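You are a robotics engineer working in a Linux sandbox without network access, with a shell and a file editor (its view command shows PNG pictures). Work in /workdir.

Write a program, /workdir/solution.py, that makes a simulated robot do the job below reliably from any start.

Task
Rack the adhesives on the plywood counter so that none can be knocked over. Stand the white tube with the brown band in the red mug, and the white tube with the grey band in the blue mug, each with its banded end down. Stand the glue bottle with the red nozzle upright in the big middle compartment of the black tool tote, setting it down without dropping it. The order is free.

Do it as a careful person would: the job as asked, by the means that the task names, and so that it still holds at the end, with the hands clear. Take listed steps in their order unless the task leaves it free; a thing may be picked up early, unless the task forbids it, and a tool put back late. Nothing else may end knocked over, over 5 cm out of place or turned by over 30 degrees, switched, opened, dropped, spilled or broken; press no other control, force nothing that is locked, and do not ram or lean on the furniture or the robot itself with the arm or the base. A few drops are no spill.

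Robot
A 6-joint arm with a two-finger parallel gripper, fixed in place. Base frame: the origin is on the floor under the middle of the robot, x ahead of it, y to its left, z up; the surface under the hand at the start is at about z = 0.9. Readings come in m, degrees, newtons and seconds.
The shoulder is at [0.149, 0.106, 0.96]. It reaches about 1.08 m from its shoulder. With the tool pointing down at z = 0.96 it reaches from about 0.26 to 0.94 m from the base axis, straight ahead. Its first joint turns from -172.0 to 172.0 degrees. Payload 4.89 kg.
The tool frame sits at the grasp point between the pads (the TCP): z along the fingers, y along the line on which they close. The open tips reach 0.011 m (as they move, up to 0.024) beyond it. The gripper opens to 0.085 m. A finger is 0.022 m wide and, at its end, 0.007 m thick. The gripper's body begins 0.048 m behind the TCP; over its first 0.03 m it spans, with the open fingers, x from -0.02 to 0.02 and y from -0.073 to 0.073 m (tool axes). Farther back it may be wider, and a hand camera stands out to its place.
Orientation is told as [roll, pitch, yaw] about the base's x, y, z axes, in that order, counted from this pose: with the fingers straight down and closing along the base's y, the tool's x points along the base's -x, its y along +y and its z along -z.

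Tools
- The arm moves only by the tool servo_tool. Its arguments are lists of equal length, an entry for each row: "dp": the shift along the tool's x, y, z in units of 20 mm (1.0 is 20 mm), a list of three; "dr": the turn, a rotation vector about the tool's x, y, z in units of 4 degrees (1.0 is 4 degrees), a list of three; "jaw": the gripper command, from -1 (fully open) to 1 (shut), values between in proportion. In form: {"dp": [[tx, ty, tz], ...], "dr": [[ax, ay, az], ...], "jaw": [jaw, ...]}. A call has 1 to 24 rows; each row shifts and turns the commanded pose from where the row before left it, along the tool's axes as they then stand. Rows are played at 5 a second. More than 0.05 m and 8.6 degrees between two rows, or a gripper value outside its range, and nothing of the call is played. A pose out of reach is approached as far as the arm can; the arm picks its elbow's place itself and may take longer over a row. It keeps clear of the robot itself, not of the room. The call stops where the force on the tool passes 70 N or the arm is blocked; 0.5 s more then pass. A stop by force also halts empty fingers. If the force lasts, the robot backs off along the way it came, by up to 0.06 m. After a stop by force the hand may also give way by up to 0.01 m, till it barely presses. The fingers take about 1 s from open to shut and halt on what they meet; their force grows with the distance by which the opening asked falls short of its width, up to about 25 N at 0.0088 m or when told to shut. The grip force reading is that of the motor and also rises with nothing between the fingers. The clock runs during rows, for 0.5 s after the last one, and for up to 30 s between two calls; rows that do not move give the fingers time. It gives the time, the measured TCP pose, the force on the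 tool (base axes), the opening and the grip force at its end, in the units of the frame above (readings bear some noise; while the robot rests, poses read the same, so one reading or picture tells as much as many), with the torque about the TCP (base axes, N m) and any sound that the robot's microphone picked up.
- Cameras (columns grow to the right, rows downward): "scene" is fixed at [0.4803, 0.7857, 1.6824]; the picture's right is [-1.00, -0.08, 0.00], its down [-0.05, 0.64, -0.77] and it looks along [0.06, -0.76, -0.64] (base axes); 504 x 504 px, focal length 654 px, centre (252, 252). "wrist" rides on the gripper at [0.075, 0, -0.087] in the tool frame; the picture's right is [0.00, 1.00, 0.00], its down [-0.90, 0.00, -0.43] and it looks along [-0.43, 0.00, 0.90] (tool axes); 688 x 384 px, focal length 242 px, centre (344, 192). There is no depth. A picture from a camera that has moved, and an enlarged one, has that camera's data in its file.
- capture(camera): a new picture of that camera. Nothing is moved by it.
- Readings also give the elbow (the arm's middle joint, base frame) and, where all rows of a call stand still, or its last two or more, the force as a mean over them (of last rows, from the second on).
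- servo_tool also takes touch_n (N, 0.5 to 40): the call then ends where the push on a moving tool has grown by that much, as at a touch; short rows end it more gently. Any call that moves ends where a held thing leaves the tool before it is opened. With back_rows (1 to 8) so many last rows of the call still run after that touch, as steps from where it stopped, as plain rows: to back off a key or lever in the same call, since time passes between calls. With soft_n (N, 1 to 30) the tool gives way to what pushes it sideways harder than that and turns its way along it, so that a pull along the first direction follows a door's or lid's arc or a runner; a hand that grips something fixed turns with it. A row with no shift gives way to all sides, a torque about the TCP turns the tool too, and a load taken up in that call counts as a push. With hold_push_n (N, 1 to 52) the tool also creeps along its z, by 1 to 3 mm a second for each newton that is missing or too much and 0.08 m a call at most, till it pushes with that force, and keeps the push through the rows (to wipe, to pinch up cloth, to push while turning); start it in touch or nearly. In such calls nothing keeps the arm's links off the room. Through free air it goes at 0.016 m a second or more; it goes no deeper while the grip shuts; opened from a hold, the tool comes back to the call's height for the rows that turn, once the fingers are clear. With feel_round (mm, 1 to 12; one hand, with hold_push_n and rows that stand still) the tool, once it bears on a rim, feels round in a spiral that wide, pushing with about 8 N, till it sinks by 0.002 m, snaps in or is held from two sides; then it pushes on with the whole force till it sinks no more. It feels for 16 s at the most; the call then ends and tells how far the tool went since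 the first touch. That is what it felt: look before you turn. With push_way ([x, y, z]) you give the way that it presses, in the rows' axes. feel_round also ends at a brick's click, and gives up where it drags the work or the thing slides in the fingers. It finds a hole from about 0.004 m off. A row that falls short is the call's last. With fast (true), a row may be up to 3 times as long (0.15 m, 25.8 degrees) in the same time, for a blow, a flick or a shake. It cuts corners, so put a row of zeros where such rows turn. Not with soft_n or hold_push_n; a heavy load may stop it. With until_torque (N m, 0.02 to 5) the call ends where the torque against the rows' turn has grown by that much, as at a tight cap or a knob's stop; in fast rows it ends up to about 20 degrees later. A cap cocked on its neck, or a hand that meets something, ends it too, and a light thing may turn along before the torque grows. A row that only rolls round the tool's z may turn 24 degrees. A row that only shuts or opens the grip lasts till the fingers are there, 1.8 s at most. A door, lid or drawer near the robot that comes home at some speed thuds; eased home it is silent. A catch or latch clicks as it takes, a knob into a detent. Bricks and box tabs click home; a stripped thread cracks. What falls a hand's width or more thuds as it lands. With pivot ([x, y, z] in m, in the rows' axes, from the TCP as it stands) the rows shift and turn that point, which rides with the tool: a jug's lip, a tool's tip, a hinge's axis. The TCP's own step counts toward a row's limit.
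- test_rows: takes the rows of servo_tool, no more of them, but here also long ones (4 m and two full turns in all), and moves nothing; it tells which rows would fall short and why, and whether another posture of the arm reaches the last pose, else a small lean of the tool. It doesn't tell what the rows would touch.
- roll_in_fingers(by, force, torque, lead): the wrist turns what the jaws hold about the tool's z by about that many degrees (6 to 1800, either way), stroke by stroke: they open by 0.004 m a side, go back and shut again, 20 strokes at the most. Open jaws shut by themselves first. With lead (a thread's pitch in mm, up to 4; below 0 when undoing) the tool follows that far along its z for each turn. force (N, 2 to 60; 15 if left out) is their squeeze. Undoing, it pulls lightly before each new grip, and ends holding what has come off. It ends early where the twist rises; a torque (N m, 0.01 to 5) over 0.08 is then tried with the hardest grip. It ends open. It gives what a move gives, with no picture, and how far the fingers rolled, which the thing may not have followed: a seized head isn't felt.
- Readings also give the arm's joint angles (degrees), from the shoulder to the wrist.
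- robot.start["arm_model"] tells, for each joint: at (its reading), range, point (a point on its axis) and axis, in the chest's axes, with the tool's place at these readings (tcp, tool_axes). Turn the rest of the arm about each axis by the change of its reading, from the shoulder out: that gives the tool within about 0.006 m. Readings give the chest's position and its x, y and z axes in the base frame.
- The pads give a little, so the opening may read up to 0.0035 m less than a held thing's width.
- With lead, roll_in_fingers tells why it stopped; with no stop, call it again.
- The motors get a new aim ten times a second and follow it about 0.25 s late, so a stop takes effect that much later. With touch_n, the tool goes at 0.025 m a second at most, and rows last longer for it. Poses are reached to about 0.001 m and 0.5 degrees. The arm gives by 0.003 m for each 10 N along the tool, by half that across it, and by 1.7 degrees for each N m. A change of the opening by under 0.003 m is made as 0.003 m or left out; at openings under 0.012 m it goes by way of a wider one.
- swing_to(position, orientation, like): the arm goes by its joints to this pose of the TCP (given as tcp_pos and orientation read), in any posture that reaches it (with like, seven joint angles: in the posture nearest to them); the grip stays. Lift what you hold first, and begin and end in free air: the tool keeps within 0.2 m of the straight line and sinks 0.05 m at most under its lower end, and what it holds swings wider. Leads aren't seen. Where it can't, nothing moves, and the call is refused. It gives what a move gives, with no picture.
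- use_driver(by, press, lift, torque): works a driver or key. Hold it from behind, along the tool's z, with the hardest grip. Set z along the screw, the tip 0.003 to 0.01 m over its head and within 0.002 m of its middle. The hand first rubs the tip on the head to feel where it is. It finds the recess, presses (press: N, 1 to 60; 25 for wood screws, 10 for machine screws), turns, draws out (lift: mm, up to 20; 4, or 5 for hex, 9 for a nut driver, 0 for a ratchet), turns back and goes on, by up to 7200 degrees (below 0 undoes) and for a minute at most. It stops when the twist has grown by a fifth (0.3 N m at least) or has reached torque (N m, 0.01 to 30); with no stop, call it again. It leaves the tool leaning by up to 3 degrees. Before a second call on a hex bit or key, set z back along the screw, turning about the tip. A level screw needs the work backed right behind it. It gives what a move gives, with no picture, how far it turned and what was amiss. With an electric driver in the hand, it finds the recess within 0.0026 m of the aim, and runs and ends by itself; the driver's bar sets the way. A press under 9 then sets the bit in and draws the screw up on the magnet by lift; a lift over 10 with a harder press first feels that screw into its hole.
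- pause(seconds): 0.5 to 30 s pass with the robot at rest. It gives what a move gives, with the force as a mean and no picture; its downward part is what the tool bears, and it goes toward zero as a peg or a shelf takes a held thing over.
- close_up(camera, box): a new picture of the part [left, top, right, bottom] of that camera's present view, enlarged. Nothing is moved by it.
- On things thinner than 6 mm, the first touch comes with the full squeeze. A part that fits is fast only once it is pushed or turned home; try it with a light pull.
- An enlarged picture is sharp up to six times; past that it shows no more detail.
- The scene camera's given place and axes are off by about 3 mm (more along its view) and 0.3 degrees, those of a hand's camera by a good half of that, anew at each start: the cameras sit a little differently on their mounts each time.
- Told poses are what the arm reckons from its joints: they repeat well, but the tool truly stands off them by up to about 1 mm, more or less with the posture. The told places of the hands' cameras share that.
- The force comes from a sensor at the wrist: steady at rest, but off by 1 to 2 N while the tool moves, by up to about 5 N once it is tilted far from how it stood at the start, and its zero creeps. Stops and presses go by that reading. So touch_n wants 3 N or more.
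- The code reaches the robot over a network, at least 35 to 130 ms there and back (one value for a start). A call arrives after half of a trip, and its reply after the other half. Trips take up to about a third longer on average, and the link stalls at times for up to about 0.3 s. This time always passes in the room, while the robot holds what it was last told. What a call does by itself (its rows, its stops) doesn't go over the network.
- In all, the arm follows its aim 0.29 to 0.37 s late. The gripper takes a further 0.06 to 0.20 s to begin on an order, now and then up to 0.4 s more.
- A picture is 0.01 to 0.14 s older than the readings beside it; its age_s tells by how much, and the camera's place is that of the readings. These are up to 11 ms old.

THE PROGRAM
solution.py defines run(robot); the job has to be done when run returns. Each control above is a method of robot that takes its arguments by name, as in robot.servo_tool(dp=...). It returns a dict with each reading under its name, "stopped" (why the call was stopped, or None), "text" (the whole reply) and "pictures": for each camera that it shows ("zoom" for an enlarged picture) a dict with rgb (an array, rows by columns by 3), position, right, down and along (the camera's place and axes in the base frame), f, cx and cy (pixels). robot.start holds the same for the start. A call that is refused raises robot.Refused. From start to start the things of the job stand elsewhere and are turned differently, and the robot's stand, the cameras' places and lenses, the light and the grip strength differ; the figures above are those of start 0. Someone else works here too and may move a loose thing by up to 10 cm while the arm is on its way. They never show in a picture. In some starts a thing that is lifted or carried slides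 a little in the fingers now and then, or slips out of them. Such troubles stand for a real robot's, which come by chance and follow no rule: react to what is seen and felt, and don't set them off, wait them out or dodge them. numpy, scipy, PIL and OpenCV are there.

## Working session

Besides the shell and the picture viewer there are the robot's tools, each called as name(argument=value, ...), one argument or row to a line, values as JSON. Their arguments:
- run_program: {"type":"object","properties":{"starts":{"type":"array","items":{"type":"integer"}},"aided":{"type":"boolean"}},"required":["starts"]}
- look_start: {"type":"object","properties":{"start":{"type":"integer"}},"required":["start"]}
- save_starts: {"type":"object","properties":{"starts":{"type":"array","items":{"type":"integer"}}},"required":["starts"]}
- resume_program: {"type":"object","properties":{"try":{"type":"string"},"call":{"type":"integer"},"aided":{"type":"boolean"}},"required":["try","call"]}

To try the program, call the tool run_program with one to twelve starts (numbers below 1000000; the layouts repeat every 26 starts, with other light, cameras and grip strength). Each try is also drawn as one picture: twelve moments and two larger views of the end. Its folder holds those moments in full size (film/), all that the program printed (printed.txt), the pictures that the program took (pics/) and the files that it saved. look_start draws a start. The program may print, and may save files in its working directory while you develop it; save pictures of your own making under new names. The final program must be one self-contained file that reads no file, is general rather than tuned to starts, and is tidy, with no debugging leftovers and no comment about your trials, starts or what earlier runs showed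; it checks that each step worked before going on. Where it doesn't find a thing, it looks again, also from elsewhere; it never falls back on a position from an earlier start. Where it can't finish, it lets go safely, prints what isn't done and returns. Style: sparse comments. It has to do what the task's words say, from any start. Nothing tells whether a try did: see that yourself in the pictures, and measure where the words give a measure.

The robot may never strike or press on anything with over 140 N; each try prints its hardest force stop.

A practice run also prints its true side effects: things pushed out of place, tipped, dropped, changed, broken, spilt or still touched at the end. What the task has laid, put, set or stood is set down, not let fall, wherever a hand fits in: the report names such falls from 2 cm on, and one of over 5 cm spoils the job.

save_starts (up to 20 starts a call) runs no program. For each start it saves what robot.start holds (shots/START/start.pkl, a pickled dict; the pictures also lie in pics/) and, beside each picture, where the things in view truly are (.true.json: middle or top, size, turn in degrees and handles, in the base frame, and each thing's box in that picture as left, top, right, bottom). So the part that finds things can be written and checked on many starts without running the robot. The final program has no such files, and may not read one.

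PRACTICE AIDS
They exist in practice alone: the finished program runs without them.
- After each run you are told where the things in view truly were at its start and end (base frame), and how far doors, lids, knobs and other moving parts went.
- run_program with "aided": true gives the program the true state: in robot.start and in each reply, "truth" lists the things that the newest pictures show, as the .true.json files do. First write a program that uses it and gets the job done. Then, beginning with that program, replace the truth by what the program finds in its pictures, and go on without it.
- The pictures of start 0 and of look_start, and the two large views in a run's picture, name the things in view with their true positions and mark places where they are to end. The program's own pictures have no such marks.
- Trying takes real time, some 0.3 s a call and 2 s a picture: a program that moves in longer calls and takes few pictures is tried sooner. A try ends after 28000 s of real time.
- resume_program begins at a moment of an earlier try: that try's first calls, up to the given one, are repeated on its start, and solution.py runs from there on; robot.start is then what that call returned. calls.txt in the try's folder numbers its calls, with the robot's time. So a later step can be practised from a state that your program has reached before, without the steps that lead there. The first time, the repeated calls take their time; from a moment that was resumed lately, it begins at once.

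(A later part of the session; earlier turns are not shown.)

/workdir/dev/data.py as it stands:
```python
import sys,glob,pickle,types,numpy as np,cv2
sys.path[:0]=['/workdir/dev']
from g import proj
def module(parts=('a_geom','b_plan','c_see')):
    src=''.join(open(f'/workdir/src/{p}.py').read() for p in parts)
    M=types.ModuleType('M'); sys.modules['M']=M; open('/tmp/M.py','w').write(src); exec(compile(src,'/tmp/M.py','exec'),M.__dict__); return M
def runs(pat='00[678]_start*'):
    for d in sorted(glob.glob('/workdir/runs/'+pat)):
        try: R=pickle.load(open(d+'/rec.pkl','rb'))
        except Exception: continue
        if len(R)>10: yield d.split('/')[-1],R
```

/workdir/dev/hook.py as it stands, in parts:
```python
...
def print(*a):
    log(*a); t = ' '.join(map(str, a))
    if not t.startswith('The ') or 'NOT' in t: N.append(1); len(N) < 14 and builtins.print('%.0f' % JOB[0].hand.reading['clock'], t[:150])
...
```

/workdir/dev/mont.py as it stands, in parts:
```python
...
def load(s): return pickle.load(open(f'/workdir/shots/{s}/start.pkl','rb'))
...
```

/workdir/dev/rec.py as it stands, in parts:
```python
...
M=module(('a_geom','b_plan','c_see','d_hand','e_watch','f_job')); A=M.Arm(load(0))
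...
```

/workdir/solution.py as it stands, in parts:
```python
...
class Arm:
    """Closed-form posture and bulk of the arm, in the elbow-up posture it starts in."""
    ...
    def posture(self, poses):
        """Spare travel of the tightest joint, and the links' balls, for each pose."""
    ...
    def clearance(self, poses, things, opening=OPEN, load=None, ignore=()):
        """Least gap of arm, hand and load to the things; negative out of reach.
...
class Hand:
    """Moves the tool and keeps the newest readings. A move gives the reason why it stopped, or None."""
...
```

```bash
cd /workdir && cat src/a_geom.py src/b_plan.py
```

```text
"""Stands two cartridges in their mugs and a glue bottle in the tool tote.

A hand pose is (x, y, z, yaw, tilt): the fingers close along a level line and
lean by tilt toward the direction yaw. Lengths are in m, angles in radians.
"""
import itertools
from dataclasses import dataclass, field, replace

import cv2
import numpy as np
from scipy.spatial.transform import Rotation

rad = np.radians
COUNTER = 0.9
UP = np.array([0.0, 0.0, 1.0])
OPEN = 0.085

# Round things as stacks of (from, to, radius) along their axis.
SHAPES = {
    "tube": [(0.0, 0.208, 0.024), (0.208, 0.228, 0.007)],
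    "bottle": [(0.0, 0.125, 0.03), (0.125, 0.137, 0.022), (0.137, 0.165, 0.013), (0.165, 0.185, 0.007)],
    "mug": [(0.0, 0.095, 0.039)],
}
KINDS = {"brown tube": "tube", "grey tube": "tube", "glue bottle": "bottle",
         "red mug": "mug", "blue mug": "mug", "tote": "tote"}
HOMES = {"brown tube": "red mug", "grey tube": "blue mug", "glue bottle": "tote"}
MUG_FLOOR, MUG_RIM, TOTE_FLOOR = 0.007, 0.095, 0.008

# The tote in its own frame, x from the low end to the handle's end.
TOTE_BOXES = np.array([
    [[-0.130, -0.091, 0], [-0.119, 0.091, 0.123]],
    [[0.160, -0.091, 0], [0.174, 0.091, 0.123]],
    [[-0.172, -0.062, 0], [-0.125, 0.062, 0.105]],
    [[-0.112, 0.085, 0], [0.160, 0.131, 0.105]],
    [[-0.112, -0.131, 0], [0.162, -0.085, 0.175]],
    [[0.065, -0.085, 0.235], [0.099, 0.085, 0.269]],
])
GABLE = np.array([[-0.132, 0], [0.174, 0], [0.174, 0.195], [0.115, 0.288], [0.038, 0.288], [-0.132, 0.128]])
GABLE_Y = (0.078, 0.092)

# The robot's own mast and the head on it: place and radius.
MAST = np.array([-0.05, -0.19]), 0.035
HEAD = np.array([-0.02, -0.14, 1.48]), 0.055


def norm(v):
    return np.sqrt((v * v).sum(-1))


def unit(v):
    return v / np.maximum(norm(v), 1e-9)[..., None]


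def wrap(angle):
    return (angle + np.pi) % (2 * np.pi) - np.pi


def heading(angle):
    return np.stack([np.cos(angle), np.sin(angle), np.zeros_like(angle)], -1)


def turn_z(angle):
    return Rotation.from_euler("z", angle).as_matrix()


def tool_axes(pose):
    cy, sy, ct, st = np.cos(pose[..., 3]), np.sin(pose[..., 3]), np.cos(pose[..., 4]), np.sin(pose[..., 4])
    x = np.stack([-ct * cy, -ct * sy, -st], -1)
    y = np.stack([-sy, cy, 0 * cy], -1)
    z = np.stack([st * cy, st * sy, -ct], -1)
    return np.stack([x, y, z], -1)


def shifted(pose, by):
    out = np.array(pose, float)
    out[..., :3] += by
    return out


def backed(pose, by):
    return shifted(pose, -by * tool_axes(pose)[..., 2])


def between(a, b, count):
    return a + (b - a) * np.linspace(0, 1, count).reshape((-1,) + (1,) * np.ndim(a))


@dataclass
class Thing:
    name: str
    foot: np.ndarray
    axis: np.ndarray = field(default_factory=UP.copy)
    yaw: float = None

    @property
    def kind(self):
        return KINDS[self.name]

    @property
    def upright(self):
        return self.axis[2] > 0.9

    def balls(self):
        """Centres and radii of balls that fill a round thing."""
        rows = [(h, r) for lo, hi, r in SHAPES[self.kind]
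                for h in np.linspace(min(lo + r, (lo + hi) / 2), max(hi - r, (lo + hi) / 2), 1 + int((hi - lo) / r))]
        heights, radii = np.array(rows).T
        centres = self.foot + heights[:, None] * self.axis
        if self.kind == "mug":
            rim = self.foot + 0.026 * heading(rad(np.arange(0, 360, 45))) + (MUG_RIM - 0.009) * UP
            return np.vstack([centres, rim]), np.append(radii, [0.015] * len(rim))
        return centres, radii

    def distance(self, points):
        rel = points - self.foot
        if self.kind == "tote":
            return tote_distance(rel @ turn_z(self.yaw))
        along = rel @ self.axis
        across = np.sqrt(np.maximum((rel * rel).sum(-1) - along ** 2, 0))
        gaps = []
        for lo, hi, radius in SHAPES[self.kind]:
            a, b = across - radius, np.maximum(lo - along, along - hi)
            gaps.append(np.hypot(np.maximum(a, 0), np.maximum(b, 0)) + np.minimum(np.maximum(a, b), 0))
        if self.kind == "mug" and self.yaw is not None:
            gaps.append(norm(rel - 0.048 * heading(self.yaw) - 0.05 * UP) - 0.034)
        return np.min(gaps, 0)


def tote_distance(p):
    gaps = []
    for lo, hi in TOTE_BOXES:
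        d = np.maximum(lo - p, p - hi)
        gaps.append(norm(np.maximum(d, 0)) + np.minimum(d.max(-1), 0))
    edges = unit(np.roll(GABLE, -1, 0) - GABLE)
    normals = np.stack([edges[:, 1], -edges[:, 0]], -1)
    a = (p[..., ::2] @ normals.T - (GABLE * normals).sum(-1)).max(-1)
    b = np.maximum(GABLE_Y[0] - abs(p[..., 1]), abs(p[..., 1]) - GABLE_Y[1])
    gaps.append(np.hypot(np.maximum(a, 0), np.maximum(b, 0)) + np.minimum(np.maximum(a, b), 0))
    return np.min(gaps, 0)


def hand_balls(opening):
    """Balls (x, y, z, radius) in the tool frame that cover the gripper and its camera."""
    half = opening / 2
    side = [(x, half + 0.004, z, 0.007) for x in (-0.005, 0.005) for z in (0.011, -0.008)]
    side += [(0, half + 0.018, -0.038, 0.014), (0, half / 2 + 0.037, -0.063, 0.015), (0, 0.056, -0.087, 0.015),
             (0, 0.018, -0.072, 0.022), (0, 0.022, -0.097, 0.023)]
    middle = [(0, 0, z, 0.043) for z in (-0.135, -0.17, -0.205, -0.24, -0.275)]
    middle += [(-0.039, 0, -0.103, 0.022), (0.085, 0, -0.104, 0.021), (0.055, 0, -0.117, 0.013)]
    return np.array(side + [(x, -y, z, r) for x, y, z, r in side] + middle)


class Arm:
    """Closed-form posture and bulk of the arm, in the elbow-up posture it starts in."""

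    def __init__(self, start):
        model = start["arm_model"]
        points = np.array(model["point"]) + start["chest position"]
        side = np.array(model["axis"][1])
        self.base = points[0]
        self.ranges = rad(np.array(model["range"])[[0, 1, 3, 4, 5, 6]])
        self.upper_side, self.fore_side, self.wrist_side = (points[[1, 3, 5]] - self.base) @ side
        flat = points - np.outer((points - self.base) @ side, side)
        self.upper, self.fore = norm(flat[3] - flat[1]), norm(flat[4] - flat[3])
        to_tcp = np.array(model["tcp"]) + start["chest position"] - points[5]
        self.wrist = abs(to_tcp @ np.cross(model["axis"][6], side))
        self.hand = to_tcp @ np.array(model["axis"][6])

    def posture(self, poses):
        """Spare travel of the tightest joint, and the links' balls, for each pose."""
        axes = tool_axes(poses)
        x, z = axes[..., 0], axes[..., 2]
        centre = poses[..., :3] - self.hand * z - self.base
        radius = np.maximum(norm(centre[..., :2]), 1e-6)
        q1 = np.arctan2(centre[..., 1], centre[..., 0]) - np.arcsin(np.minimum(self.wrist_side / radius, 1))
        ahead, side = heading(q1), heading(q1 + np.pi / 2)
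        link = unit(np.cross(z, side))
        wrist = centre - self.wrist * link
        r, h = (wrist * ahead).sum(-1), wrist[..., 2]
        bend = (r * r + h * h - self.upper ** 2 - self.fore ** 2) / (2 * self.upper * self.fore)
        q3 = np.arccos(np.clip(bend, -1, 1))
        q2 = np.arctan2(r, h) - np.arctan2(self.fore * np.sin(q3), self.upper + self.fore * np.cos(q3))
        q4 = q2 + q3 + np.arctan2(link[..., 2], (link * ahead).sum(-1))
        q5 = np.arccos(np.clip((z * side).sum(-1), -1, 1))
        q6 = np.arctan2((np.cross(x, link) * z).sum(-1), -(link * x).sum(-1))
        q = np.stack([q1, q2, q3, q4, q5, q6], -1)
        spare = np.minimum(q - self.ranges[:, 0], self.ranges[:, 1] - q).min(-1) - rad(10)
        spare = np.min([spare, rad(60) - abs(q5 - np.pi / 2), q2 + rad(65), rad(95) - abs(q1),
                        5 * (radius - 0.19)], 0) - np.maximum(bend - 1, 0)

        elbow = self.upper * (ahead * np.sin(q2)[..., None] + UP * np.cos(q2)[..., None])
        tip = wrist - (self.wrist_side - self.fore_side) * side
        fore = elbow + self.fore_side * side
        balls = [(elbow * t + self.upper_side * side, 0.052) for t in np.linspace(0.25, 0.87, 6)]
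        balls += [(elbow + s * side, 0.064) for s in (0.0, 0.05, 0.1, 0.15)]
        balls += [(fore + (tip - fore) * t, 0.044) for t in np.linspace(0.15, 1, 9)]
        balls += [(tip + s * side, 0.044) for s in (-0.025, 0.04, 0.08)]
        balls += [(wrist + s * link, 0.044) for s in (-0.025, 0.015, 0.055)]
        return spare, np.stack([c for c, _ in balls], -2) + self.base, np.array([r for _, r in balls])

    def bulk(self, poses, opening):
        spare, centres, radii = self.posture(poses)
        hand = hand_balls(opening)
        placed = poses[..., None, :3] + hand[:, :3] @ np.swapaxes(tool_axes(poses), -1, -2)
        return spare, np.concatenate([centres, placed], -2), np.concatenate([radii, hand[:, 3]])

    def clearance(self, poses, things, opening=OPEN, load=None, ignore=()):
        """Least gap of arm, hand and load to the things; negative out of reach.

        The load is a thing in the tool frame; it may touch what ignore names.
        """
        spare, centres, radii = self.bulk(poses, opening)
        gap = (centres[..., 2] - radii - COUNTER).min(-1) + 0.01
        for place, radius in (MAST, HEAD):
            gap = np.minimum(gap, (norm(centres[..., :len(place)] - place) - radii).min(-1) - radius)
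        links = len(radii) - len(hand_balls(opening))
        own = centres[..., :links - 9, :]
        for k in (links, -2, -4):
            gap = np.minimum(gap, (norm(own - centres[..., k, None, :]) - radii[:links - 9] - radii[k]).min(-1))
        for thing in things:
            gap = np.minimum(gap, (thing.distance(centres) - radii).min(-1))
        if load is not None:
            local, sizes = load.balls()
            local = np.vstack([local, load.foot + 0.012 * load.axis])
            sizes = np.append(sizes, sizes[0])
            held = poses[..., None, :3] + local @ np.swapaxes(tool_axes(poses), -1, -2)
            gap = np.minimum(gap, (norm(held[..., :2] - self.base[:2]) - 0.17).min(-1))
            for thing in things:
                if thing.name not in ignore:
                    gap = np.minimum(gap, (thing.distance(held) - sizes).min(-1))
            if "counter" not in ignore:
                gap = np.minimum(gap, (held[..., 2] - sizes - COUNTER).min(-1) + 0.015)
        return np.where(spare < 0, np.minimum(gap, spare * 0.1 - 0.001), gap)


ROOMY = 0.035
BACK_OFF = 0.12
TOTE_OPENING = 0.074
TOTE_TURNS = rad([0, -8, 8, 180])
HOPELESS = 50


@dataclass
class Leg:
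    """A pose at which to take or leave a thing, with the pose in free air that goes with it."""
    pose: np.ndarray
    clear: np.ndarray
    opening: float
    gap: float
    cost: float


def load_for(name, lean, height):
    """A thing in the tool frame, gripped at this height; it stands upright at tilt = lean."""
    axis = np.array([-np.sin(lean), 0, -np.cos(lean)])
    return Thing(name, np.array([0, 0, 0.003]) - height * axis, axis)


def lean_of(load):
    return np.arctan2(-load.axis[0], -load.axis[2])


def slid_to(load, width):
    """The load after it has slid through the fingers to its part of this width."""
    lo, hi, _ = min(SHAPES[load.kind], key=lambda part: abs(2 * part[2] - width))
    return load_for(load.name, lean_of(load), (lo + hi) / 2) if lo else load


def in_tote(thing, world):
    """Whether a thing is in the tote's middle compartment."""
    if "tote" not in world:
        return False
    x, y, _ = (thing.foot - world["tote"].foot) @ turn_z(world["tote"].yaw)
    return TOTE_BOXES[0, 1, 0] < x < TOTE_BOXES[1, 0, 0] and abs(y) < GABLE_Y[0]


def grips(thing):
    """The ways to hold a thing, each with a cost."""
    if not thing.upright:
        ways = [(a, 0.135) for a in (58, 65, 75)] + [(a, 0.11) for a in (90, 105, 122)]
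        if thing.kind == "bottle":
            ways = [(45, 0.102), (58, 0.09), (75, 0.09), (90, 0.07), (105, 0.06), (122, 0.05), (135, 0.035)]
        return [(load_for(thing.name, rad(s * a), height), 0.004 * a + 0.1 * (s < 0))
                for a, height in ways for s in (1, -1)]
    if thing.kind == "tube":
        return [(load_for(thing.name, rad(a), 0.182), 0.004 * a) for a in (0, 10, 20, 30, 40, 50, 60)]
    return [(load_for(thing.name, rad(a), 0.102), 0.004 * (a - 37)) for a in (37, 45, 52, 58, 64, 70)]


def poses_for(load, foot, yaws, tilt):
    poses = np.zeros((len(yaws), 5))
    poses[:, 3], poses[:, 4] = yaws, tilt
    poses[:, :3] = foot - tool_axes(poses) @ load.foot
    return poses


def carried(load, pose):
    axes = tool_axes(pose)
    return Thing(load.name, pose[:3] + axes @ load.foot, axes @ load.axis)


def gap_cost(gap):
    return 2 * (np.maximum(ROOMY - gap, 0) / ROOMY) ** 2 + np.where(gap < 0.004, HOPELESS + 1 - 100 * gap, 0)


class Planner:
    def __init__(self, arm):
        self.arm = arm
        self.random = np.random.default_rng(0)

    def bearing(self, point):
        return np.arctan2(point[1] - self.arm.base[1], point[0] - self.arm.base[0])

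    def best(self, poses, clear, opening, gap, extra):
        strain = np.maximum(rad(15) - self.arm.posture(np.stack([poses, clear]))[0].min(0), 0)
        cost = gap_cost(gap) + strain + extra
        k = np.argmin(cost)
        return Leg(poses[k], clear[k], opening, gap[k], cost[k])

    def along_tote(self, tote, turns):
        bearing = self.bearing(tote.foot)
        return bearing + wrap(tote.yaw + turns - bearing)

    def take(self, thing, load, world, near=None):
        """The best way to come at a thing for this grip and lift it."""
        others = [t for t in world.values() if t.name != thing.name]
        lean, bearing = lean_of(load), self.bearing(thing.foot)
        boxed = in_tote(thing, world)
        if thing.upright:
            yaws, tilt = bearing + rad(np.arange(-120, 121, 10)), lean
            if boxed:
                yaws = self.along_tote(world["tote"], TOTE_TURNS)
            if near is not None:
                yaws = np.append(yaws, near)
        else:
            yaw = np.arctan2(thing.axis[1], thing.axis[0]) + np.pi * (lean < 0)
            yaws, tilt = np.array([bearing + wrap(yaw - bearing)]), lean - np.sign(lean) * np.pi / 2
        poses = poses_for(load, thing.foot, yaws, tilt)
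        opening, inward = (TOTE_OPENING, 0) if boxed else (OPEN, 0.008)
        lifted = shifted(poses, 0.025 * UP - inward * heading(bearing))
        gap = self.arm.clearance(between(poses, backed(poses, BACK_OFF), 5), others, opening).min(0)
        gap = np.minimum(gap, self.arm.clearance(lifted, others, 0.06))
        extra = 0.25 * (yaws - bearing) ** 2
        if near is not None:
            extra = extra + 0.3 * (abs(yaws - near) > 0.02)
        return self.best(poses, lifted, opening, gap, extra)

    def leave(self, load, spots, yaws, rise, world, ignore, opening=OPEN, tilt=None, extra=0):
        """The best way to lower a load by rise onto one of the spots and withdraw."""
        others = [t for t in world.values() if t.name != load.name]
        tilt = lean_of(load) if tilt is None else tilt
        poses = poses_for(load, spots, yaws, tilt)
        above = shifted(poses, rise * UP)
        width = 2 * SHAPES[load.kind][0][2]
        gap = self.arm.clearance(between(poses, above, 6), others, width, load, ignore + ("counter",)).min(0)
        gap = np.minimum(gap, self.arm.clearance(between(poses, backed(poses, BACK_OFF), 5), others, opening).min(0))
        return self.best(poses, above, opening, gap, extra)

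    def to_home(self, load, world, near=None):
        home = world[HOMES[load.name]]
        if home.kind == "mug":
            bearing = self.bearing(home.foot)
            yaws = bearing + rad(np.arange(-120, 121, 10))
            extra = 0.25 * (yaws - bearing) ** 2
            if near is not None:
                yaws, extra = np.append(yaws, near), np.append(extra, 0.25 * (near - bearing) ** 2 - 0.3)
            return self.leave(load, home.foot + MUG_FLOOR * UP, yaws, 0.125, world, (home.name,), extra=extra)
        along, turn = np.array(list(itertools.product(np.arange(-0.07, 0.011, 0.01), TOTE_TURNS))).T
        spots = home.foot + along[:, None] * heading(home.yaw) + TOTE_FLOOR * UP
        yaws = self.along_tote(home, turn)
        leg = self.leave(load, spots, yaws, 0.145, world, (), TOTE_OPENING, extra=2 * abs(along + 0.055))
        leg.cost -= min(gap_cost(leg.gap), gap_cost(0.012))
        return leg

    def to_counter(self, load, world, spots, lying=False):
        """The best way to leave a load on free counter, to take it again with another grip."""
        turns = rad([0] if lying else [0, -30, 30, -60, 60, 150, -150])
        spots, turns = np.repeat(spots, len(turns), 0), np.tile(turns, len(spots))
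        bearings = self.bearing(spots.T)
        extra = 0.25 * turns ** 2 + 3 * abs(norm(spots[:, :2] - self.arm.base[:2]) - 0.68) + 0.5 * abs(bearings)
        if not lying:
            return self.leave(load, spots, bearings + turns, 0.04, world, (), extra=extra)
        lean = lean_of(load)
        yaws = bearings + rad(100) * (lean < 0)
        feet = spots + SHAPES[load.kind][0][2] * UP - 0.1 * np.sign(lean) * heading(yaws)
        return self.leave(load, feet, yaws, 0.04, world, (), tilt=lean - np.sign(lean) * np.pi / 2, extra=extra)

    def move_for(self, name, world):
        """Cost, grip and way in for one thing, and whether that grip gets it home."""
        thing = world[name]
        options, again = [], None
        for load, cost in grips(thing):
            take = self.take(thing, load, world)
            options.append((cost + take.cost + self.to_home(load, world).cost, load, take, True))
            if take.cost < HOPELESS:
                if again is None:
                    upright = Thing(name, thing.foot)
                    again = min(c + self.to_home(other, world).cost for other, c in grips(upright))
                options.append((cost + take.cost + again + 1.2 + (abs(lean_of(load)) > rad(70)), load, take, False))
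        return min(options, key=lambda option: option[0])

    def homed(self, name, world):
        home = world[HOMES[name]]
        offset = -0.055 * heading(home.yaw) if home.kind == "tote" else 0
        return Thing(name, home.foot + offset + MUG_FLOOR * UP)

    def order(self, names, world):
        """The order in which the things are least in each other's way."""
        costs = {}

        def cost(done, name):
            if (done, name) not in costs:
                then = {**world, **{n: self.homed(n, world) for n in done}}
                costs[done, name] = self.move_for(name, then)[0]
            return costs[done, name]

        def total(order):
            return sum(cost(frozenset(order[:k]), name) * (1 - 0.01 * k) for k, name in enumerate(order))

        return min(itertools.permutations(names), key=total)

    def route(self, start, goal, things, opening=OPEN, load=None):
        """Waypoints from start to goal that keep clear of the things, or None."""
        def judge(paths):
            stretches = [between(paths[:, k], paths[:, k + 1], 13) for k in range(paths.shape[1] - 1)]
            poses = np.concatenate(stretches)
            steps = norm(np.diff(poses, axis=0) * [1, 1, 1, 0.15, 0.15])
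            gaps = self.arm.clearance(poses, things, opening, load)
            tight = np.maximum(0.06 - gaps, 0) ** 2
            if load is not None:
                foot = poses[..., 2] + tool_axes(poses)[..., 2, :] @ load.foot
                tight += 0.1 * np.maximum(COUNTER + 0.09 - foot, 0) ** 2
            return steps.sum(0) + 5000 * (steps * (tight[1:] + tight[:-1]) / 2).sum(0) + 10 * (gaps.min(0) < least)

        least = min(0.015, self.arm.clearance(np.stack([start, goal]), things, opening, load).min() - 0.003)
        spread = np.array([0.1, 0.1, 0.06, 0.3, 0.2 * (load is None)])
        inward = [np.append(-heading(self.bearing(p)), [0, 0]) for p in (start, goal)]
        paths = [between(start, goal, 4)]
        for top, pull in itertools.product(max(start[2], goal[2]) + np.array([0, 0.05, 0.12, 0.2]), (0, 0.06, 0.15)):
            vias = [np.r_[p[:2], top, p[3:]] + pull * way for p, way in zip((start, goal), inward)]
            paths.append([start, *vias, goal])
        paths = np.array(paths)
        costs = judge(paths)
        for attempt in range(16):
            if attempt >= 4 and costs.min() < 10:
                break
            fresh = paths[self.random.choice(np.argsort(costs)[:4], 24)]
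            scale = self.random.uniform(0.15, 1.0 + 0.1 * attempt, (24, 2, 1))
            fresh[:, 1:3] += self.random.normal(size=(24, 2, 5)) * spread * scale
            paths, costs = np.concatenate([paths, fresh]), np.concatenate([costs, judge(fresh)])
        best = paths[np.argmin(costs)]
        simpler = [best[[0, 3]], best[[0, 1, 3]], best[[0, 2, 3]], best]
        ranks = [judge(np.array([self.subdivided(path)]))[0] + 0.04 * len(path) for path in simpler]
        return simpler[np.argmin(ranks)][1:] if min(ranks) < 10 else None

    @staticmethod
    def subdivided(path):
        return np.concatenate([between(a, b, 4)[:3] for a, b in zip(path, path[1:])] + [path[-1:]])
```

```bash
cd /workdir && cat src/d_hand.py; ls shots | sort -n | tr '\n' ' '; cat runs/022_start543/printed.txt | head -30; head -20 runs/022_start543/calls.txt
```

```text
class Hand:
    """Moves the tool and keeps the newest readings. A move gives the reason why it stopped, or None."""

    def __init__(self, robot):
        self.robot = robot
        self.reading = robot.start
        self.jaw = -1.0

    @property
    def axes(self):
        turn = Rotation.from_euler("xyz", self.reading["orientation"], degrees=True).as_matrix()
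        return turn @ np.diag([-1.0, 1.0, -1.0])

    @property
    def pose(self):
        x, y, z = self.reading["tcp_pos"]
        axes, bearing = self.axes, np.arctan2(y, x)
        yaw = bearing + wrap(np.arctan2(-axes[0, 1], axes[1, 1]) - bearing)
        return np.array([x, y, z, yaw, np.arctan2(-axes[2, 0], -axes[2, 2])])

    @property
    def width(self):
        return self.reading["grip_width"]

    def play(self, poses, **options):
        for first in range(0, len(poses), 24):
            at, axes, dp, dr = self.pose[:3], self.axes, [], []
            for pose in poses[first:first + 24]:
                shift = (pose[:3] - at) @ axes
                turn = Rotation.from_matrix(axes.T @ tool_axes(pose)).as_rotvec(degrees=True)
                share = 1 / max(1, norm(shift) / 0.045, norm(turn) / 8)
                dp.append((share * shift / 0.02).tolist())
                dr.append((share * turn / 4).tolist())
                at, axes = at + share * axes @ shift, axes @ Rotation.from_rotvec(rad(share * turn)).as_matrix()
            self.reading = self.robot.servo_tool(dp=dp, dr=dr, jaw=[self.jaw] * len(dp), **options)
            if self.reading["stopped"]:
                return self.reading["stopped"]
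            if norm((self.pose - pose) * [1, 1, 1, 0.2, 0.2]) > 0.025:
                return "the arm fell short"
        return None

    def glide(self, goal, step=0.03):
        """A straight move that starts and ends softly."""
        start = self.pose
        rows = max(norm(goal[:3] - start[:3]) / step, norm(goal[3:] - start[3:]) / rad(6))
        parts = int(rows / 20) + 1
        count = int(np.ceil(rows / parts)) + 3
        speed = np.minimum(np.minimum(np.arange(1, count + 1), np.arange(count, 0, -1)), 3.0)
        share = np.cumsum(speed)[:, None] / speed.sum()
        stops = between(start, goal, parts + 1)
        for a, b in zip(stops, stops[1:]):
            why = self.play(a + (b - a) * share)
            if why:
                return why
        return None

    def settle(self, goal):
        for _ in range(2):
            error = goal - self.pose
            if norm(error[:3]) < 0.0012 and norm(error[3:]) < rad(0.5):
                break
            why = self.play([goal, goal])
            if why:
                return why
        return None

    def feel(self, goal, step):
        """A straight move that ends where the tool touches something."""
        start = self.pose
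        count = int(np.ceil(norm(goal[:3] - start[:3]) / step))
        return self.play(between(start, goal, max(count, 1) + 1)[1:], touch_n=4)

    def grip(self, opening):
        jaw = float(np.clip(1 - 2 * opening / OPEN, -1, 1))
        if jaw != self.jaw:
            self.jaw = jaw
            self.reading = self.robot.servo_tool(dp=[[0, 0, 0]], dr=[[0, 0, 0]], jaw=[jaw])

    def rest(self, seconds):
        self.reading = self.robot.pause(seconds=seconds)
0 1 2 3 4 5 6 7 8 9 10 11 12 13 14 15 16 17 18 19 20 21 22 23 24 25 26 27 28 29 30 31 32 33 34 35 36 37 38 39 543 Starting over: the arm fell short.
Starting over: the arm fell short.
Starting over: the arm fell short.
Starting over: the arm fell short.
Starting over: the arm fell short.
Starting over: the arm fell short.
Starting over: the arm fell short.
Starting over: the arm fell short.
Starting over: the arm fell short.
Starting over: the arm fell short.
Starting over: the arm fell short.
Starting over: the arm fell short.
Starting over: the arm fell short.
Starting over: the arm fell short.
Starting over: the arm fell short.
Starting over: the arm fell short.
Starting over: the arm fell short.
Starting over: the arm fell short.
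Starting over: the arm fell short.
Starting over: the arm fell short.
The brown tube is NOT in the red mug.
The grey tube is NOT in the blue mug.
The glue bottle is NOT in the tote.
1 1.6 s servo_tool
2 3.7 s pause
3 3.7 s capture
4 3.8 s capture
5 4.8 s servo_tool
6 6.9 s pause
7 7.0 s capture
8 7.0 s capture
9 8.0 s servo_tool
10 10.1 s pause
11 10.2 s capture
12 10.3 s capture
13 11.3 s servo_tool
14 13.3 s pause
15 13.4 s capture
16 13.5 s capture
17 14.5 s servo_tool
18 16.6 s pause
19 16.6 s capture
20 16.7 s capture
```

```bash
cd /workdir && cat dev/rec.py; cat dev/mont.py | head -20; python - <<'E'
import pickle,glob,numpy as np,sys
sys.path.insert(0,'.')
import solution as M
np.set_printoptions(precision=3,suppress=True,linewidth=160)
for n in sorted(int(p.split('/')[1]) for p in glob.glob('shots/*/start.pkl')):
    s=pickle.load(open(f'shots/{n}/start.pkl','rb'))
    A=M.Arm(s)
    class R: start=s
    h=M.Hand(R)
    p=h.pose
    up=p.copy(); up[2]=1.38
    print(n,np.array(s['tcp_pos']),np.array(s['orientation']),np.array(s['joint angles']),'base',A.base,'clr',A.clearance(np.array([p,up]),[]), 'spare',np.degrees(A.posture(np.array([p,up]))[0]))
E
```

```text
from data import *
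from mont import load
M=module(('a_geom','b_plan','c_see','d_hand','e_watch','f_job')); A=M.Arm(load(0))
np.set_printoptions(precision=3,suppress=True,linewidth=170)
def rec(run): return pickle.load(open(glob.glob('/workdir/runs/'+run)[0]+'/rec.pkl','rb'))
def world(r): return {n:M.Thing(n,*w) for n,w in r['world'].items()}
def views(r,R=None):
    wh=r['white'] or R[-1]['white']
    return [M.View(p,c,A.bulk(r['pose'],r['width'])[1:],wh[c],r['shift']*(c=='scene')) for c,p in r['pics'].items()]
def pair(v,key='grey',s=1):
    a=(np.clip(v.rgb*0.7,0,1)*255).astype(np.uint8)[...,::-1]; b=np.repeat((v.maps[key]*255).astype(np.uint8)[...,None],3,2)
    return np.hstack([a,b])
def aided():
    for name,R in runs():
        spots=M.grid([0.65,-0.05,0.9],0.33,0.015)
        wh={c:M.counter_colour([M.View(r['pics'][c],c,A.bulk(r['pose'],r['width'])[1:]) for r in R[:3]],spots) for c in('wrist','scene')}
        T=[M.Thing(n,w[0],w[1],w[2]) for n,w in R[3]['world'].items()]; sh=np.zeros(2)
        for k in range(2): sh=sh+M.picture_shift(M.View(R[1]['pics']['scene'],'scene',A.bulk(R[1]['pose'],R[1]['width'])[1:],wh['scene'],sh),T)
        done=set()
        for r in R:
            if r['tag'].startswith('after'): done.add(r['tag'][6:]); r['load']=None
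            r.update(white=wh,shift=sh,racked=set(done))
        for r in R[:3]: r['world']=R[3]['world']
        yield name,R
def unaided(pat='0*'):
    for d in sorted(glob.glob('/workdir/runs/'+pat)):
        if d.split('/')[-1]<'009' or not glob.glob(d+'/rec.pkl'): continue
        R=rec(d.split('/')[-1])
        for r in R[:5]: r.update(world=R[5]['world'],white=R[5]['white'],shift=R[5]['shift'])
        yield d.split('/')[-1],R
def everything():
    yield from aided(); yield from unaided()
import pickle,json,sys,numpy as np,cv2
def load(s): return pickle.load(open(f'/workdir/shots/{s}/start.pkl','rb'))
def truth(s):
    T={}
    out=[]
    for c in ('scene','wrist'):
        for t in json.load(open(f'/workdir/shots/{s}/pics/000_{c}.true.json'))['things']:
            if not any(o['name']==t['name'] and o.get('centre',o.get('top'))==t.get('centre',t.get('top')) for o in out): out.append(t)
    return out
if __name__=='__main__':
    for g in range(0,26,4):
        rows=[]
        for s in range(g,g+4):
            d=load(s)
            a=d['pictures']['scene']['rgb']; b=d['pictures']['wrist']['rgb']
            im=np.zeros((504,504+688,3),np.uint8); im[:,:504]=a; im[:384,504:]=b
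            im=np.ascontiguousarray(im[...,::-1]); cv2.putText(im,str(s),(520,450),0,1.5,(0,255,255),2)
            rows.append(im)
        cv2.imwrite(f'/workdir/dev/m{g}.png',np.vstack([np.hstack(rows[:2]),np.hstack(rows[2:])]))
    for s in range(28):
0 [ 0.377 -0.091  1.299] [-0.2  0.   0. ] [-39.9 -20.1   0.   82.4  62.5  90.1 -39.9] base [0.06 0.   0.96] clr [0.069 0.067] spare [40.102 40.102]
1 [ 0.37  -0.296  1.3  ] [0. 0. 0.] [-61.8  -6.8   0.   72.7  65.9  90.  -61.8] base [ 0.06 -0.    0.96] clr [0.05  0.047] spare [33.15 33.15]
2 [ 0.39  -0.271  1.275] [0. 0. 0.] [-57.7  -8.5   0.   78.1  69.6  90.  -57.7] base [0.06 0.   0.96] clr [0.058 0.054] spare [37.294 37.294]
3 [0.341 0.186 1.226] [ 0.  -0.1  0. ] [ 10.1 -22.9   0.   95.7  72.9  90.   10.1] base [0.06 0.   0.96] clr [0.068 0.044] spare [42.03 42.03]
4 [ 0.504 -0.246  1.206] [0. 0. 0.] [-44.3   0.3   0.   80.4  80.7  90.  -44.3] base [0.06 0.   0.96] clr [0.068 0.073] spare [50.659 27.87 ]
5 [ 0.486 -0.279  1.24 ] [-0.1 -0.1 -0.1] [-48.5   1.5   0.   74.2  75.8  90.  -48.4] base [ 0.06 -0.    0.96] clr [0.065 0.068] spare [46.492 27.613]
6 [0.471 0.059 1.247] [0.  0.1 0. ] [-10.7 -11.2   0.   84.6  73.4  90.  -10.7] base [0.06 0.   0.96] clr [0.068 0.064] spare [53.797 43.184]
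7 [ 0.378 -0.09   1.296] [0. 0. 0.] [-39.8 -20.2   0.   82.9  62.8  90.  -39.9] base [0.06 0.   0.96] clr [0.07  0.068] spare [40.169 40.169]
8 [ 0.443 -0.101  1.232] [0. 0. 0.] [-34.6 -14.4   0.   89.3  74.9  90.  -34.6] base [ 0.06 -0.    0.96] clr [0.084 0.075] spare [50.657 45.543]
9 [0.354 0.315 1.27 ] [0. 0. 0.] [28.8 -8.1  0.  78.6 70.5 90.  28.8] base [0.06 0.   0.96] clr [0.033 0.066] spare [56.94  41.117]
10 [ 0.446 -0.159  1.272] [ 0.  -0.1 -0.1] [-41.1  -9.9   0.   79.6  69.8  90.  -41. ] base [ 0.06 -0.    0.96] clr [0.076 0.072] spare [53.882 43.073]
11 [ 0.368 -0.122  1.297] [0. 0. 0.] [-45.3 -20.    0.   82.7  62.8  90.  -45.4] base [0.06 0.   0.96] clr [0.065 0.064] spare [40.533 40.533]
12 [ 0.466 -0.071  1.282] [0. 0. 0.] [-29.  -10.1   0.   78.3  68.2  90.  -29. ] base [0.06 0.   0.96] clr [0.082 0.069] spare [54.922 43.758]
13 [ 0.465 -0.091  1.284] [0. 0. 0.] [-31.6  -9.7   0.   77.7  68.1  90.  -31.6] base [ 0.06 -0.    0.96] clr [0.081 0.07 ] spare [55.392 43.325]
14 [0.422 0.335 1.216] [0.1 0.  0. ] [27.  -1.4  0.  80.7 79.3 89.9 27. ] base [ 0.06 -0.    0.96] clr [0.061 0.123] spare [60.    30.851]
15 [0.451 0.166 1.227] [0. 0. 0.] [  4.6 -10.6   0.   87.2  76.6  90.    4.6] base [ 0.06 -0.    0.96] clr [0.049 0.064] spare [54.423 41.984]
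16 [0.511 0.111 1.224] [0. 0. 0.] [-3.  -5.1  0.  83.  77.8 90.  -3. ] base [0.06 0.   0.96] clr [0.058 0.084] spare [59.831 36.035]
17 [0.388 0.017 1.288] [-0.1  0.   0. ] [-21.  -20.9   0.   84.7  63.8  90.1 -21.1] base [0.06 0.   0.96] clr [0.077 0.071] spare [39.657 39.657]
18 [ 0.43  -0.36   1.271] [0. 0. 0.] [-59.2   3.8   0.   67.   70.7  90.  -59.2] base [0.06 0.   0.96] clr [0.058 0.057] spare [35.745 26.   ]
19 [0.485 0.194 1.248] [ 0.   0.  -0.1] [ 7.8 -4.   0.  78.3 74.3 90.   7.9] base [0.06 0.   0.96] clr [0.055 0.09 ] spare [60.    35.564]
20 [ 0.521 -0.122  1.216] [0. 0. 0.] [-31.2  -3.7   0.   83.   79.3  90.  -31.2] base [0.06 0.   0.96] clr [0.071 0.074] spare [60.    33.946]
21 [0.36  0.145 1.301] [ 0.  -0.1  0. ] [  2.1 -19.6   0.   81.8  62.4  90.    2.1] base [ 0.06 -0.    0.96] clr [0.065 0.055] spare [40.965 40.965]
22 [ 0.452 -0.299  1.262] [ 0.   0.  -0.1] [-53.1   0.1   0.   72.2  72.3  90.  -53. ] base [0.06 0.   0.96] clr [0.068 0.06 ] spare [41.93  30.829]
23 [ 0.368 -0.121  1.298] [0. 0. 0.] [-45.3 -20.    0.   82.6  62.6  90.  -45.3] base [0.06 0.   0.96] clr [0.065 0.064] spare [40.539 40.539]
24 [0.53  0.122 1.226] [0.  0.  0.1] [-1.5 -2.2  0.  80.  77.7 90.  -1.6] base [0.06 0.   0.96] clr [0.062 0.1  ] spare [60.    32.375]
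25 [ 0.509 -0.235  1.216] [0. 0. 0.] [-43.    0.5   0.   78.7  79.1  90.  -43. ] base [0.06 0.   0.96] clr [0.067 0.074] spare [51.995 27.958]
26 [ 0.499 -0.102  1.228] [0. 0. 0.] [-30.3  -6.9   0.   84.   77.1  90.  -30.3] base [0.06 0.   0.96] clr [0.077 0.069] spare [58.09  38.122]
27 [ 0.473 -0.034  1.262] [0. 0. 0.] [-23.6 -10.8   0.   82.   71.3  90.  -23.7] base [0.06 0.   0.96] clr [0.081 0.068] spare [54.271 43.342]
28 [0.441 0.156 1.262] [0. 0. 0.] [  3.2 -11.1   0.   82.2  71.   90.    3.2] base [0.06 0.   0.96] clr [0.051 0.059] spare [53.83  43.878]
29 [0.429 0.189 1.285] [0. 0. 0.] [ 8.2 -9.6  0.  77.4 67.9 90.   8.2] base [0.06 0.   0.96] clr [0.046 0.059] spare [55.387 43.418]
30 [ 0.347 -0.439  1.247] [0. 0. 0.] [-71.6   4.    0.   70.4  74.5  90.  -71.5] base [0.06 0.   0.96] clr [0.047 0.043] spare [23.391 23.391]
31 [ 0.382 -0.069  1.309] [ 0.  -0.1  0. ] [-36.1 -19.5   0.   80.4  61.   90.  -36.1] base [0.06 0.   0.96] clr [0.071 0.07 ] spare [39.853 39.853]
32 [ 0.444 -0.323  1.227] [0. 0. 0.] [-55.5   0.2   0.   77.4  77.5  90.  -55.5] base [0.06 0.   0.96] clr [0.068 0.058] spare [39.403 29.185]
33 [ 0.445 -0.34   1.268] [0. 0. 0.] [-56.6   3.4   0.   67.9  71.3  90.  -56.6] base [0.06 0.   0.96] clr [0.06 0.06] spare [38.426 26.488]
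34 [ 0.325 -0.393  1.222] [ 0.  -0.1  0. ] [-72.5  -3.9   0.   82.2  78.3  89.9 -72.5] base [0.06 0.   0.96] clr [0.043 0.032] spare [22.475 22.475]
35 [ 0.456 -0.325  1.206] [0.1 0.  0. ] [-54.6   1.1   0.   79.7  80.7  89.9 -54.6] base [0.06 0.   0.96] clr [0.066 0.063] spare [40.451 26.588]
36 [ 0.451 -0.187  1.249] [-0.1  0.   0. ] [-43.5  -8.7   0.   82.3  73.7  90.1 -43.5] base [ 0.06 -0.    0.96] clr [0.078 0.068] spare [51.494 40.801]
37 [0.306 0.239 1.3  ] [0.1 0.  0. ] [ 21.  -18.4   0.   81.3  63.   89.9  21.1] base [ 0.06 -0.    0.96] clr [0.036 0.031] spare [43.766 43.766]
38 [0.474 0.025 1.276] [0.1 0.  0. ] [-15.5 -10.    0.   79.1  69.1  89.9 -15.5] base [0.06 0.   0.96] clr [0.07  0.065] spare [54.976 43.325]
39 [ 0.507 -0.064  1.256] [0. 0. 0.] [-25.4  -5.8   0.   78.7  72.8  90.  -25.4] base [ 0.06 -0.    0.96] clr [0.071 0.071] spare [59.181 37.995]
543 [ 0.422 -0.651  1.186] [0. 0. 0.] [-71.3  38.6   0.   31.1  69.7  90.  -71.3] base [0.06 0.   0.96] clr [ 0.101 -0.073] spare [ 19.016 -41.482]
```

```bash
cd /workdir && ls runs/022_start543; cat src/e_watch.py
```

```text
calls.txt
film
film.png
pics
printed.txt
solution.py


def apart(a, b):
    """How far a thing has moved between two estimates, its turn included."""
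    turn = abs(wrap(a.yaw - b.yaw)) if a.kind == "tote" else norm(a.axis - b.axis)
    return norm(a.foot - b.foot) + 0.1 * turn


class Watch:
    """Takes the pictures and keeps track of where the things are."""

    def __init__(self, robot, hand, arm):
        self.robot, self.hand, self.arm = robot, hand, arm
        self.world = {}
        self.racked, self.displaced, self.handled = set(), set(), set()
        self.held = None
        self.decoys, self.wrong = [], []
        self.counter = None
        self.white = {"wrist": 1.0, "scene": 1.0}
        self.shift = {"wrist": np.zeros(2), "scene": np.zeros(2)}
        picture = robot.start["pictures"]["wrist"]
        self.blank = View({**picture, "rgb": np.ones(picture["rgb"].shape)}, "wrist", self.body(hand.pose))
        self.mount = (self.blank.position - hand.pose[:3]) @ hand.axes, self.blank.axes @ hand.axes

    def body(self, pose):
        return self.arm.bulk(pose, self.hand.width)[1:]

    def others(self, name):
        return [thing for thing in self.world.values() if thing.name != name]

    def spots(self, step, centre=None, reach=1.2):
        """Places on the counter where something could be."""
        spots = grid(np.append(self.arm.base[:2], COUNTER) if centre is None else centre, reach, step)
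        spots = spots[norm(spots[:, :2] - self.arm.base[:2]) < 1.2]
        for decoy in self.decoys:
            spots = spots[norm(spots - decoy) > 0.03]
        sides = np.roll(self.counter, -1, 0) - self.counter
        return spots[((spots[:, None, :2] - self.counter) * sides[:, ::-1] * [-1, 1]).sum(-1).min(-1) > 0]

    def shoot(self, cameras=BOTH):
        body = self.body(self.hand.pose)
        return [(self.robot.capture(camera=camera)["pictures"][camera], camera, body) for camera in cameras]

    def views(self, shots):
        return [View(*shot, self.white[shot[1]], self.shift[shot[1]]) for shot in shots]

    def look(self, cameras=BOTH):
        return self.views(self.shoot(cameras))

    def shows(self, thing, pose, load=None):
        """How much of a thing the hand's camera would see from a pose."""
        axes = tool_axes(pose)
        self.blank.place(pose[:3] + axes @ self.mount[0], self.mount[1] @ axes.T, self.body(pose))
        things = [t for t in self.others(thing.name) if t.name != self.held]
        return rate(thing, [self.blank], things + ([carried(load, pose)] if load else []))[1]

    def survey(self, shots):
        """Finds whatever has no known place in pictures from several stations."""
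        ahead = np.array([0.65, -0.05, COUNTER])
        if self.counter is None:
            views, spots = self.views(shots), grid(ahead, 0.33, 0.015)
            self.white = {c: counter_colour([v for v in views if v.camera == c], spots) for c in BOTH}
        views = self.views(shots)
        close = [view for view in views if view.camera == "wrist"]
        if self.counter is None:
            self.counter = counter_outline(close, ahead)
        missing = [name for name in reversed(KINDS) if name not in self.world]
        for name in missing:
            self.find(name, views)
        for name in missing:
            if name in self.world:
                self.note(fit_on_counter(self.world[name], close, self.others(name)), close)
        if not self.shift["scene"].any() and len(self.world) > 3:
            for _ in range(2):
                scene = self.views([shot for shot in shots if shot[1] == "scene"][-1:])[0]
                self.shift["scene"] += picture_shift(scene, list(self.world.values()))

    def find(self, name, views):
        others = self.others(name)
        if name == "tote":
            found = [search_tote(darkest_spot(self.spots(0.03), views), rad(np.arange(0, 360, 45)), views, others)]
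        else:
            found = [search(name, self.spots(0.01), views, others)]
            if name in self.handled or name in HOMES and strength(*found[0][1:]) < 0.6:
                found.append(search(name, self.spots(0.015), views, others, lying=True))
        for thing, score, weight in sorted(found, key=lambda result: -strength(*result[1:])):
            if not thing or strength(score, weight) < (0.47 if thing.upright else 0.58):
                continue
            ways = [thing]
            if thing.kind == "tube" and not thing.upright:
                ways = sorted([thing, flipped(thing)], key=lambda way: -shading(way, views, others))
            for way in ways:
                if all(wrong.name != name or apart(way, wrong) > 0.04 for wrong in self.wrong):
                    self.note(fit_on_counter(way, views, others), views)
                    return

    def note(self, thing, views=None):
        """Notes a thing's place; what is racked in it goes along."""
        old = self.world.get(thing.name)
        if thing.kind == "mug" and views:
            thing.yaw = handle_yaw(thing, views, self.others(thing.name))
        self.world[thing.name] = thing
        for name in self.racked:
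            if HOMES[name] == thing.name and old:
                turn = turn_z(thing.yaw - old.yaw) if thing.kind == "tote" else np.eye(3)
                self.world[name] = Thing(name, thing.foot + turn @ (self.world[name].foot - old.foot))

    def forget(self, name):
        self.world.pop(name, None)
        self.racked.discard(name)

    def follow(self, name, views, refine):
        """Updates one thing. True if the pictures show it, False if it is gone, None if they can't tell."""
        old, others = self.world[name], self.others(name)
        if name == "tote":
            score, weight = rate(old, views, others)
            found, better, shown = None, 0, 0
            if weight > 0.3 and (score < 0.65 or refine):
                found, better, shown = search_tote(old.foot, [old.yaw], views, others)
        else:
            _, score, weight = polish(old, views, others, 0.006)
            found, better, shown = search(name, self.spots(0.01, centre_of(old), 0.12), views, others, not old.upright)
            if found and found.kind == "tube" and found.axis @ old.axis < 0:
                found = flipped(found)
        empty = weight > 0.6 and score < 0.35
        margin = 0.12 if refine else 0.2
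        if shown > 0.6 and better > max(SEEN if empty or name == "tote" else 0.72, score + margin):
            fitted = fit_on_counter(found, views, others)
            found = fitted if rate(fitted, views, others)[0] > better - 0.12 else found
            gain = max(rate(found, [view], others)[0] - rate(old, [view], others)[0] for view in views)
            if gain > margin and apart(found, old) > 0.008:
                self.note(found, views)
                self.displaced.add(name)
                return True
        if weight > 0.3 and score > 0.4:
            if refine:
                self.note(fit_on_counter(old, views, others, None if name in self.displaced else old))
            return True
        return False if empty else None

    def track(self, views, target=None):
        """Follows all loose things, and tells what follow tells of the target."""
        names = [name for name in self.world if name not in self.racked and name != self.held]
        return {name: self.follow(name, views, name == target) for name in names}.get(target)

    def in_mug(self, name, views):
        """Whether the hand's camera shows a tube in its mug, or None if it can't tell."""
        home = HOMES[name]
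        return filled(self.world[home], views[0], [thing for thing in self.others(home) if thing.name != name])

    def out_of_home(self, name, views):
        """Whether the pictures show that a racked thing doesn't stand where it was left."""
        thing, others = self.world[name], self.others(name)
        if thing.kind == "bottle":
            _, score, weight = polish(thing, views, others)
            return weight > 0.4 and score < 0.3
        if self.in_mug(name, views) is False:
            return True
        spots = self.spots(0.015, centre_of(thing), 0.24)
        return any(strength(*search(name, spots, views, others, lying)[1:]) > 0.68 for lying in (False, True))
```

save_starts(
  starts=[2000,2001,2002,2003,2004,2005,2006,2007,2008,2009,2010,2011,2012,2013,2014,2015,2016,2017,2018,2019],
)

```text
shots/2000: start.pkl, pics/000_scene.true.json, pics/000_wrist.true.json
shots/2001: start.pkl, pics/000_scene.true.json, pics/000_wrist.true.json
shots/2002: start.pkl, pics/000_scene.true.json, pics/000_wrist.true.json
shots/2003: start.pkl, pics/000_scene.true.json, pics/000_wrist.true.json
shots/2004: start.pkl, pics/000_scene.true.json, pics/000_wrist.true.json
shots/2005: start.pkl, pics/000_scene.true.json, pics/000_wrist.true.json
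shots/2006: start.pkl, pics/000_scene.true.json, pics/000_wrist.true.json
shots/2007: start.pkl, pics/000_scene.true.json, pics/000_wrist.true.json
shots/2008: start.pkl, pics/000_scene.true.json, pics/000_wrist.true.json
shots/2009: start.pkl, pics/000_scene.true.json, pics/000_wrist.true.json
shots/2010: start.pkl, pics/000_scene.true.json, pics/000_wrist.true.json
shots/2011: start.pkl, pics/000_scene.true.json, pics/000_wrist.true.json
shots/2012: start.pkl, pics/000_scene.true.json, pics/000_wrist.true.json
shots/2013: start.pkl, pics/000_scene.true.json, pics/000_wrist.true.json
shots/2014: start.pkl, pics/000_scene.true.json, pics/000_wrist.true.json
shots/2015: start.pkl, pics/000_scene.true.json, pics/000_wrist.true.json
shots/2016: start.pkl, pics/000_scene.true.json, pics/000_wrist.true.json
shots/2017: start.pkl, pics/000_scene.true.json, pics/000_wrist.true.json
shots/2018: start.pkl, pics/000_scene.true.json, pics/000_wrist.true.json
shots/2019: start.pkl, pics/000_scene.true.json, pics/000_wrist.true.json
```

save_starts(
  starts=[2020,2021,2022,2023,2024,2025,2026,2027,2028,2029,2030,2031,2032,2033,2034,2035,2036,2037,2038,2039],
)

```text
shots/2020: start.pkl, pics/000_scene.true.json, pics/000_wrist.true.json
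shots/2021: start.pkl, pics/000_scene.true.json, pics/000_wrist.true.json
shots/2022: start.pkl, pics/000_scene.true.json, pics/000_wrist.true.json
shots/2023: start.pkl, pics/000_scene.true.json, pics/000_wrist.true.json
shots/2024: start.pkl, pics/000_scene.true.json, pics/000_wrist.true.json
shots/2025: start.pkl, pics/000_scene.true.json, pics/000_wrist.true.json
shots/2026: start.pkl, pics/000_scene.true.json, pics/000_wrist.true.json
shots/2027: start.pkl, pics/000_scene.true.json, pics/000_wrist.true.json
shots/2028: start.pkl, pics/000_scene.true.json, pics/000_wrist.true.json
shots/2029: start.pkl, pics/000_scene.true.json, pics/000_wrist.true.json
shots/2030: start.pkl, pics/000_scene.true.json, pics/000_wrist.true.json
shots/2031: start.pkl, pics/000_scene.true.json, pics/000_wrist.true.json
shots/2032: start.pkl, pics/000_scene.true.json, pics/000_wrist.true.json
shots/2033: start.pkl, pics/000_scene.true.json, pics/000_wrist.true.json
shots/2034: start.pkl, pics/000_scene.true.json, pics/000_wrist.true.json
shots/2035: start.pkl, pics/000_scene.true.json, pics/000_wrist.true.json
shots/2036: start.pkl, pics/000_scene.true.json, pics/000_wrist.true.json
shots/2037: start.pkl, pics/000_scene.true.json, pics/000_wrist.true.json
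shots/2038: start.pkl, pics/000_scene.true.json, pics/000_wrist.true.json
shots/2039: start.pkl, pics/000_scene.true.json, pics/000_wrist.true.json
```

save_starts(
  starts=[2040,2041,2042,2043,2044,2045,2046,2047,2048,2049,2050,2051,2052,2053,2054,2055,2056,2057,2058,2059],
)

```text
shots/2040: start.pkl, pics/000_scene.true.json, pics/000_wrist.true.json
shots/2041: start.pkl, pics/000_scene.true.json, pics/000_wrist.true.json
shots/2042: start.pkl, pics/000_scene.true.json, pics/000_wrist.true.json
shots/2043: start.pkl, pics/000_scene.true.json, pics/000_wrist.true.json
shots/2044: start.pkl, pics/000_scene.true.json, pics/000_wrist.true.json
shots/2045: start.pkl, pics/000_scene.true.json, pics/000_wrist.true.json
shots/2046: start.pkl, pics/000_scene.true.json, pics/000_wrist.true.json
shots/2047: start.pkl, pics/000_scene.true.json, pics/000_wrist.true.json
shots/2048: start.pkl, pics/000_scene.true.json, pics/000_wrist.true.json
shots/2049: start.pkl, pics/000_scene.true.json, pics/000_wrist.true.json
shots/2050: start.pkl, pics/000_scene.true.json, pics/000_wrist.true.json
shots/2051: start.pkl, pics/000_scene.true.json, pics/000_wrist.true.json
shots/2052: start.pkl, pics/000_scene.true.json, pics/000_wrist.true.json
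shots/2053: start.pkl, pics/000_scene.true.json, pics/000_wrist.true.json
shots/2054: start.pkl, pics/000_scene.true.json, pics/000_wrist.true.json
shots/2055: start.pkl, pics/000_scene.true.json, pics/000_wrist.true.json
shots/2056: start.pkl, pics/000_scene.true.json, pics/000_wrist.true.json
shots/2057: start.pkl, pics/000_scene.true.json, pics/000_wrist.true.json
shots/2058: start.pkl, pics/000_scene.true.json, pics/000_wrist.true.json
shots/2059: start.pkl, pics/000_scene.true.json, pics/000_wrist.true.json
```

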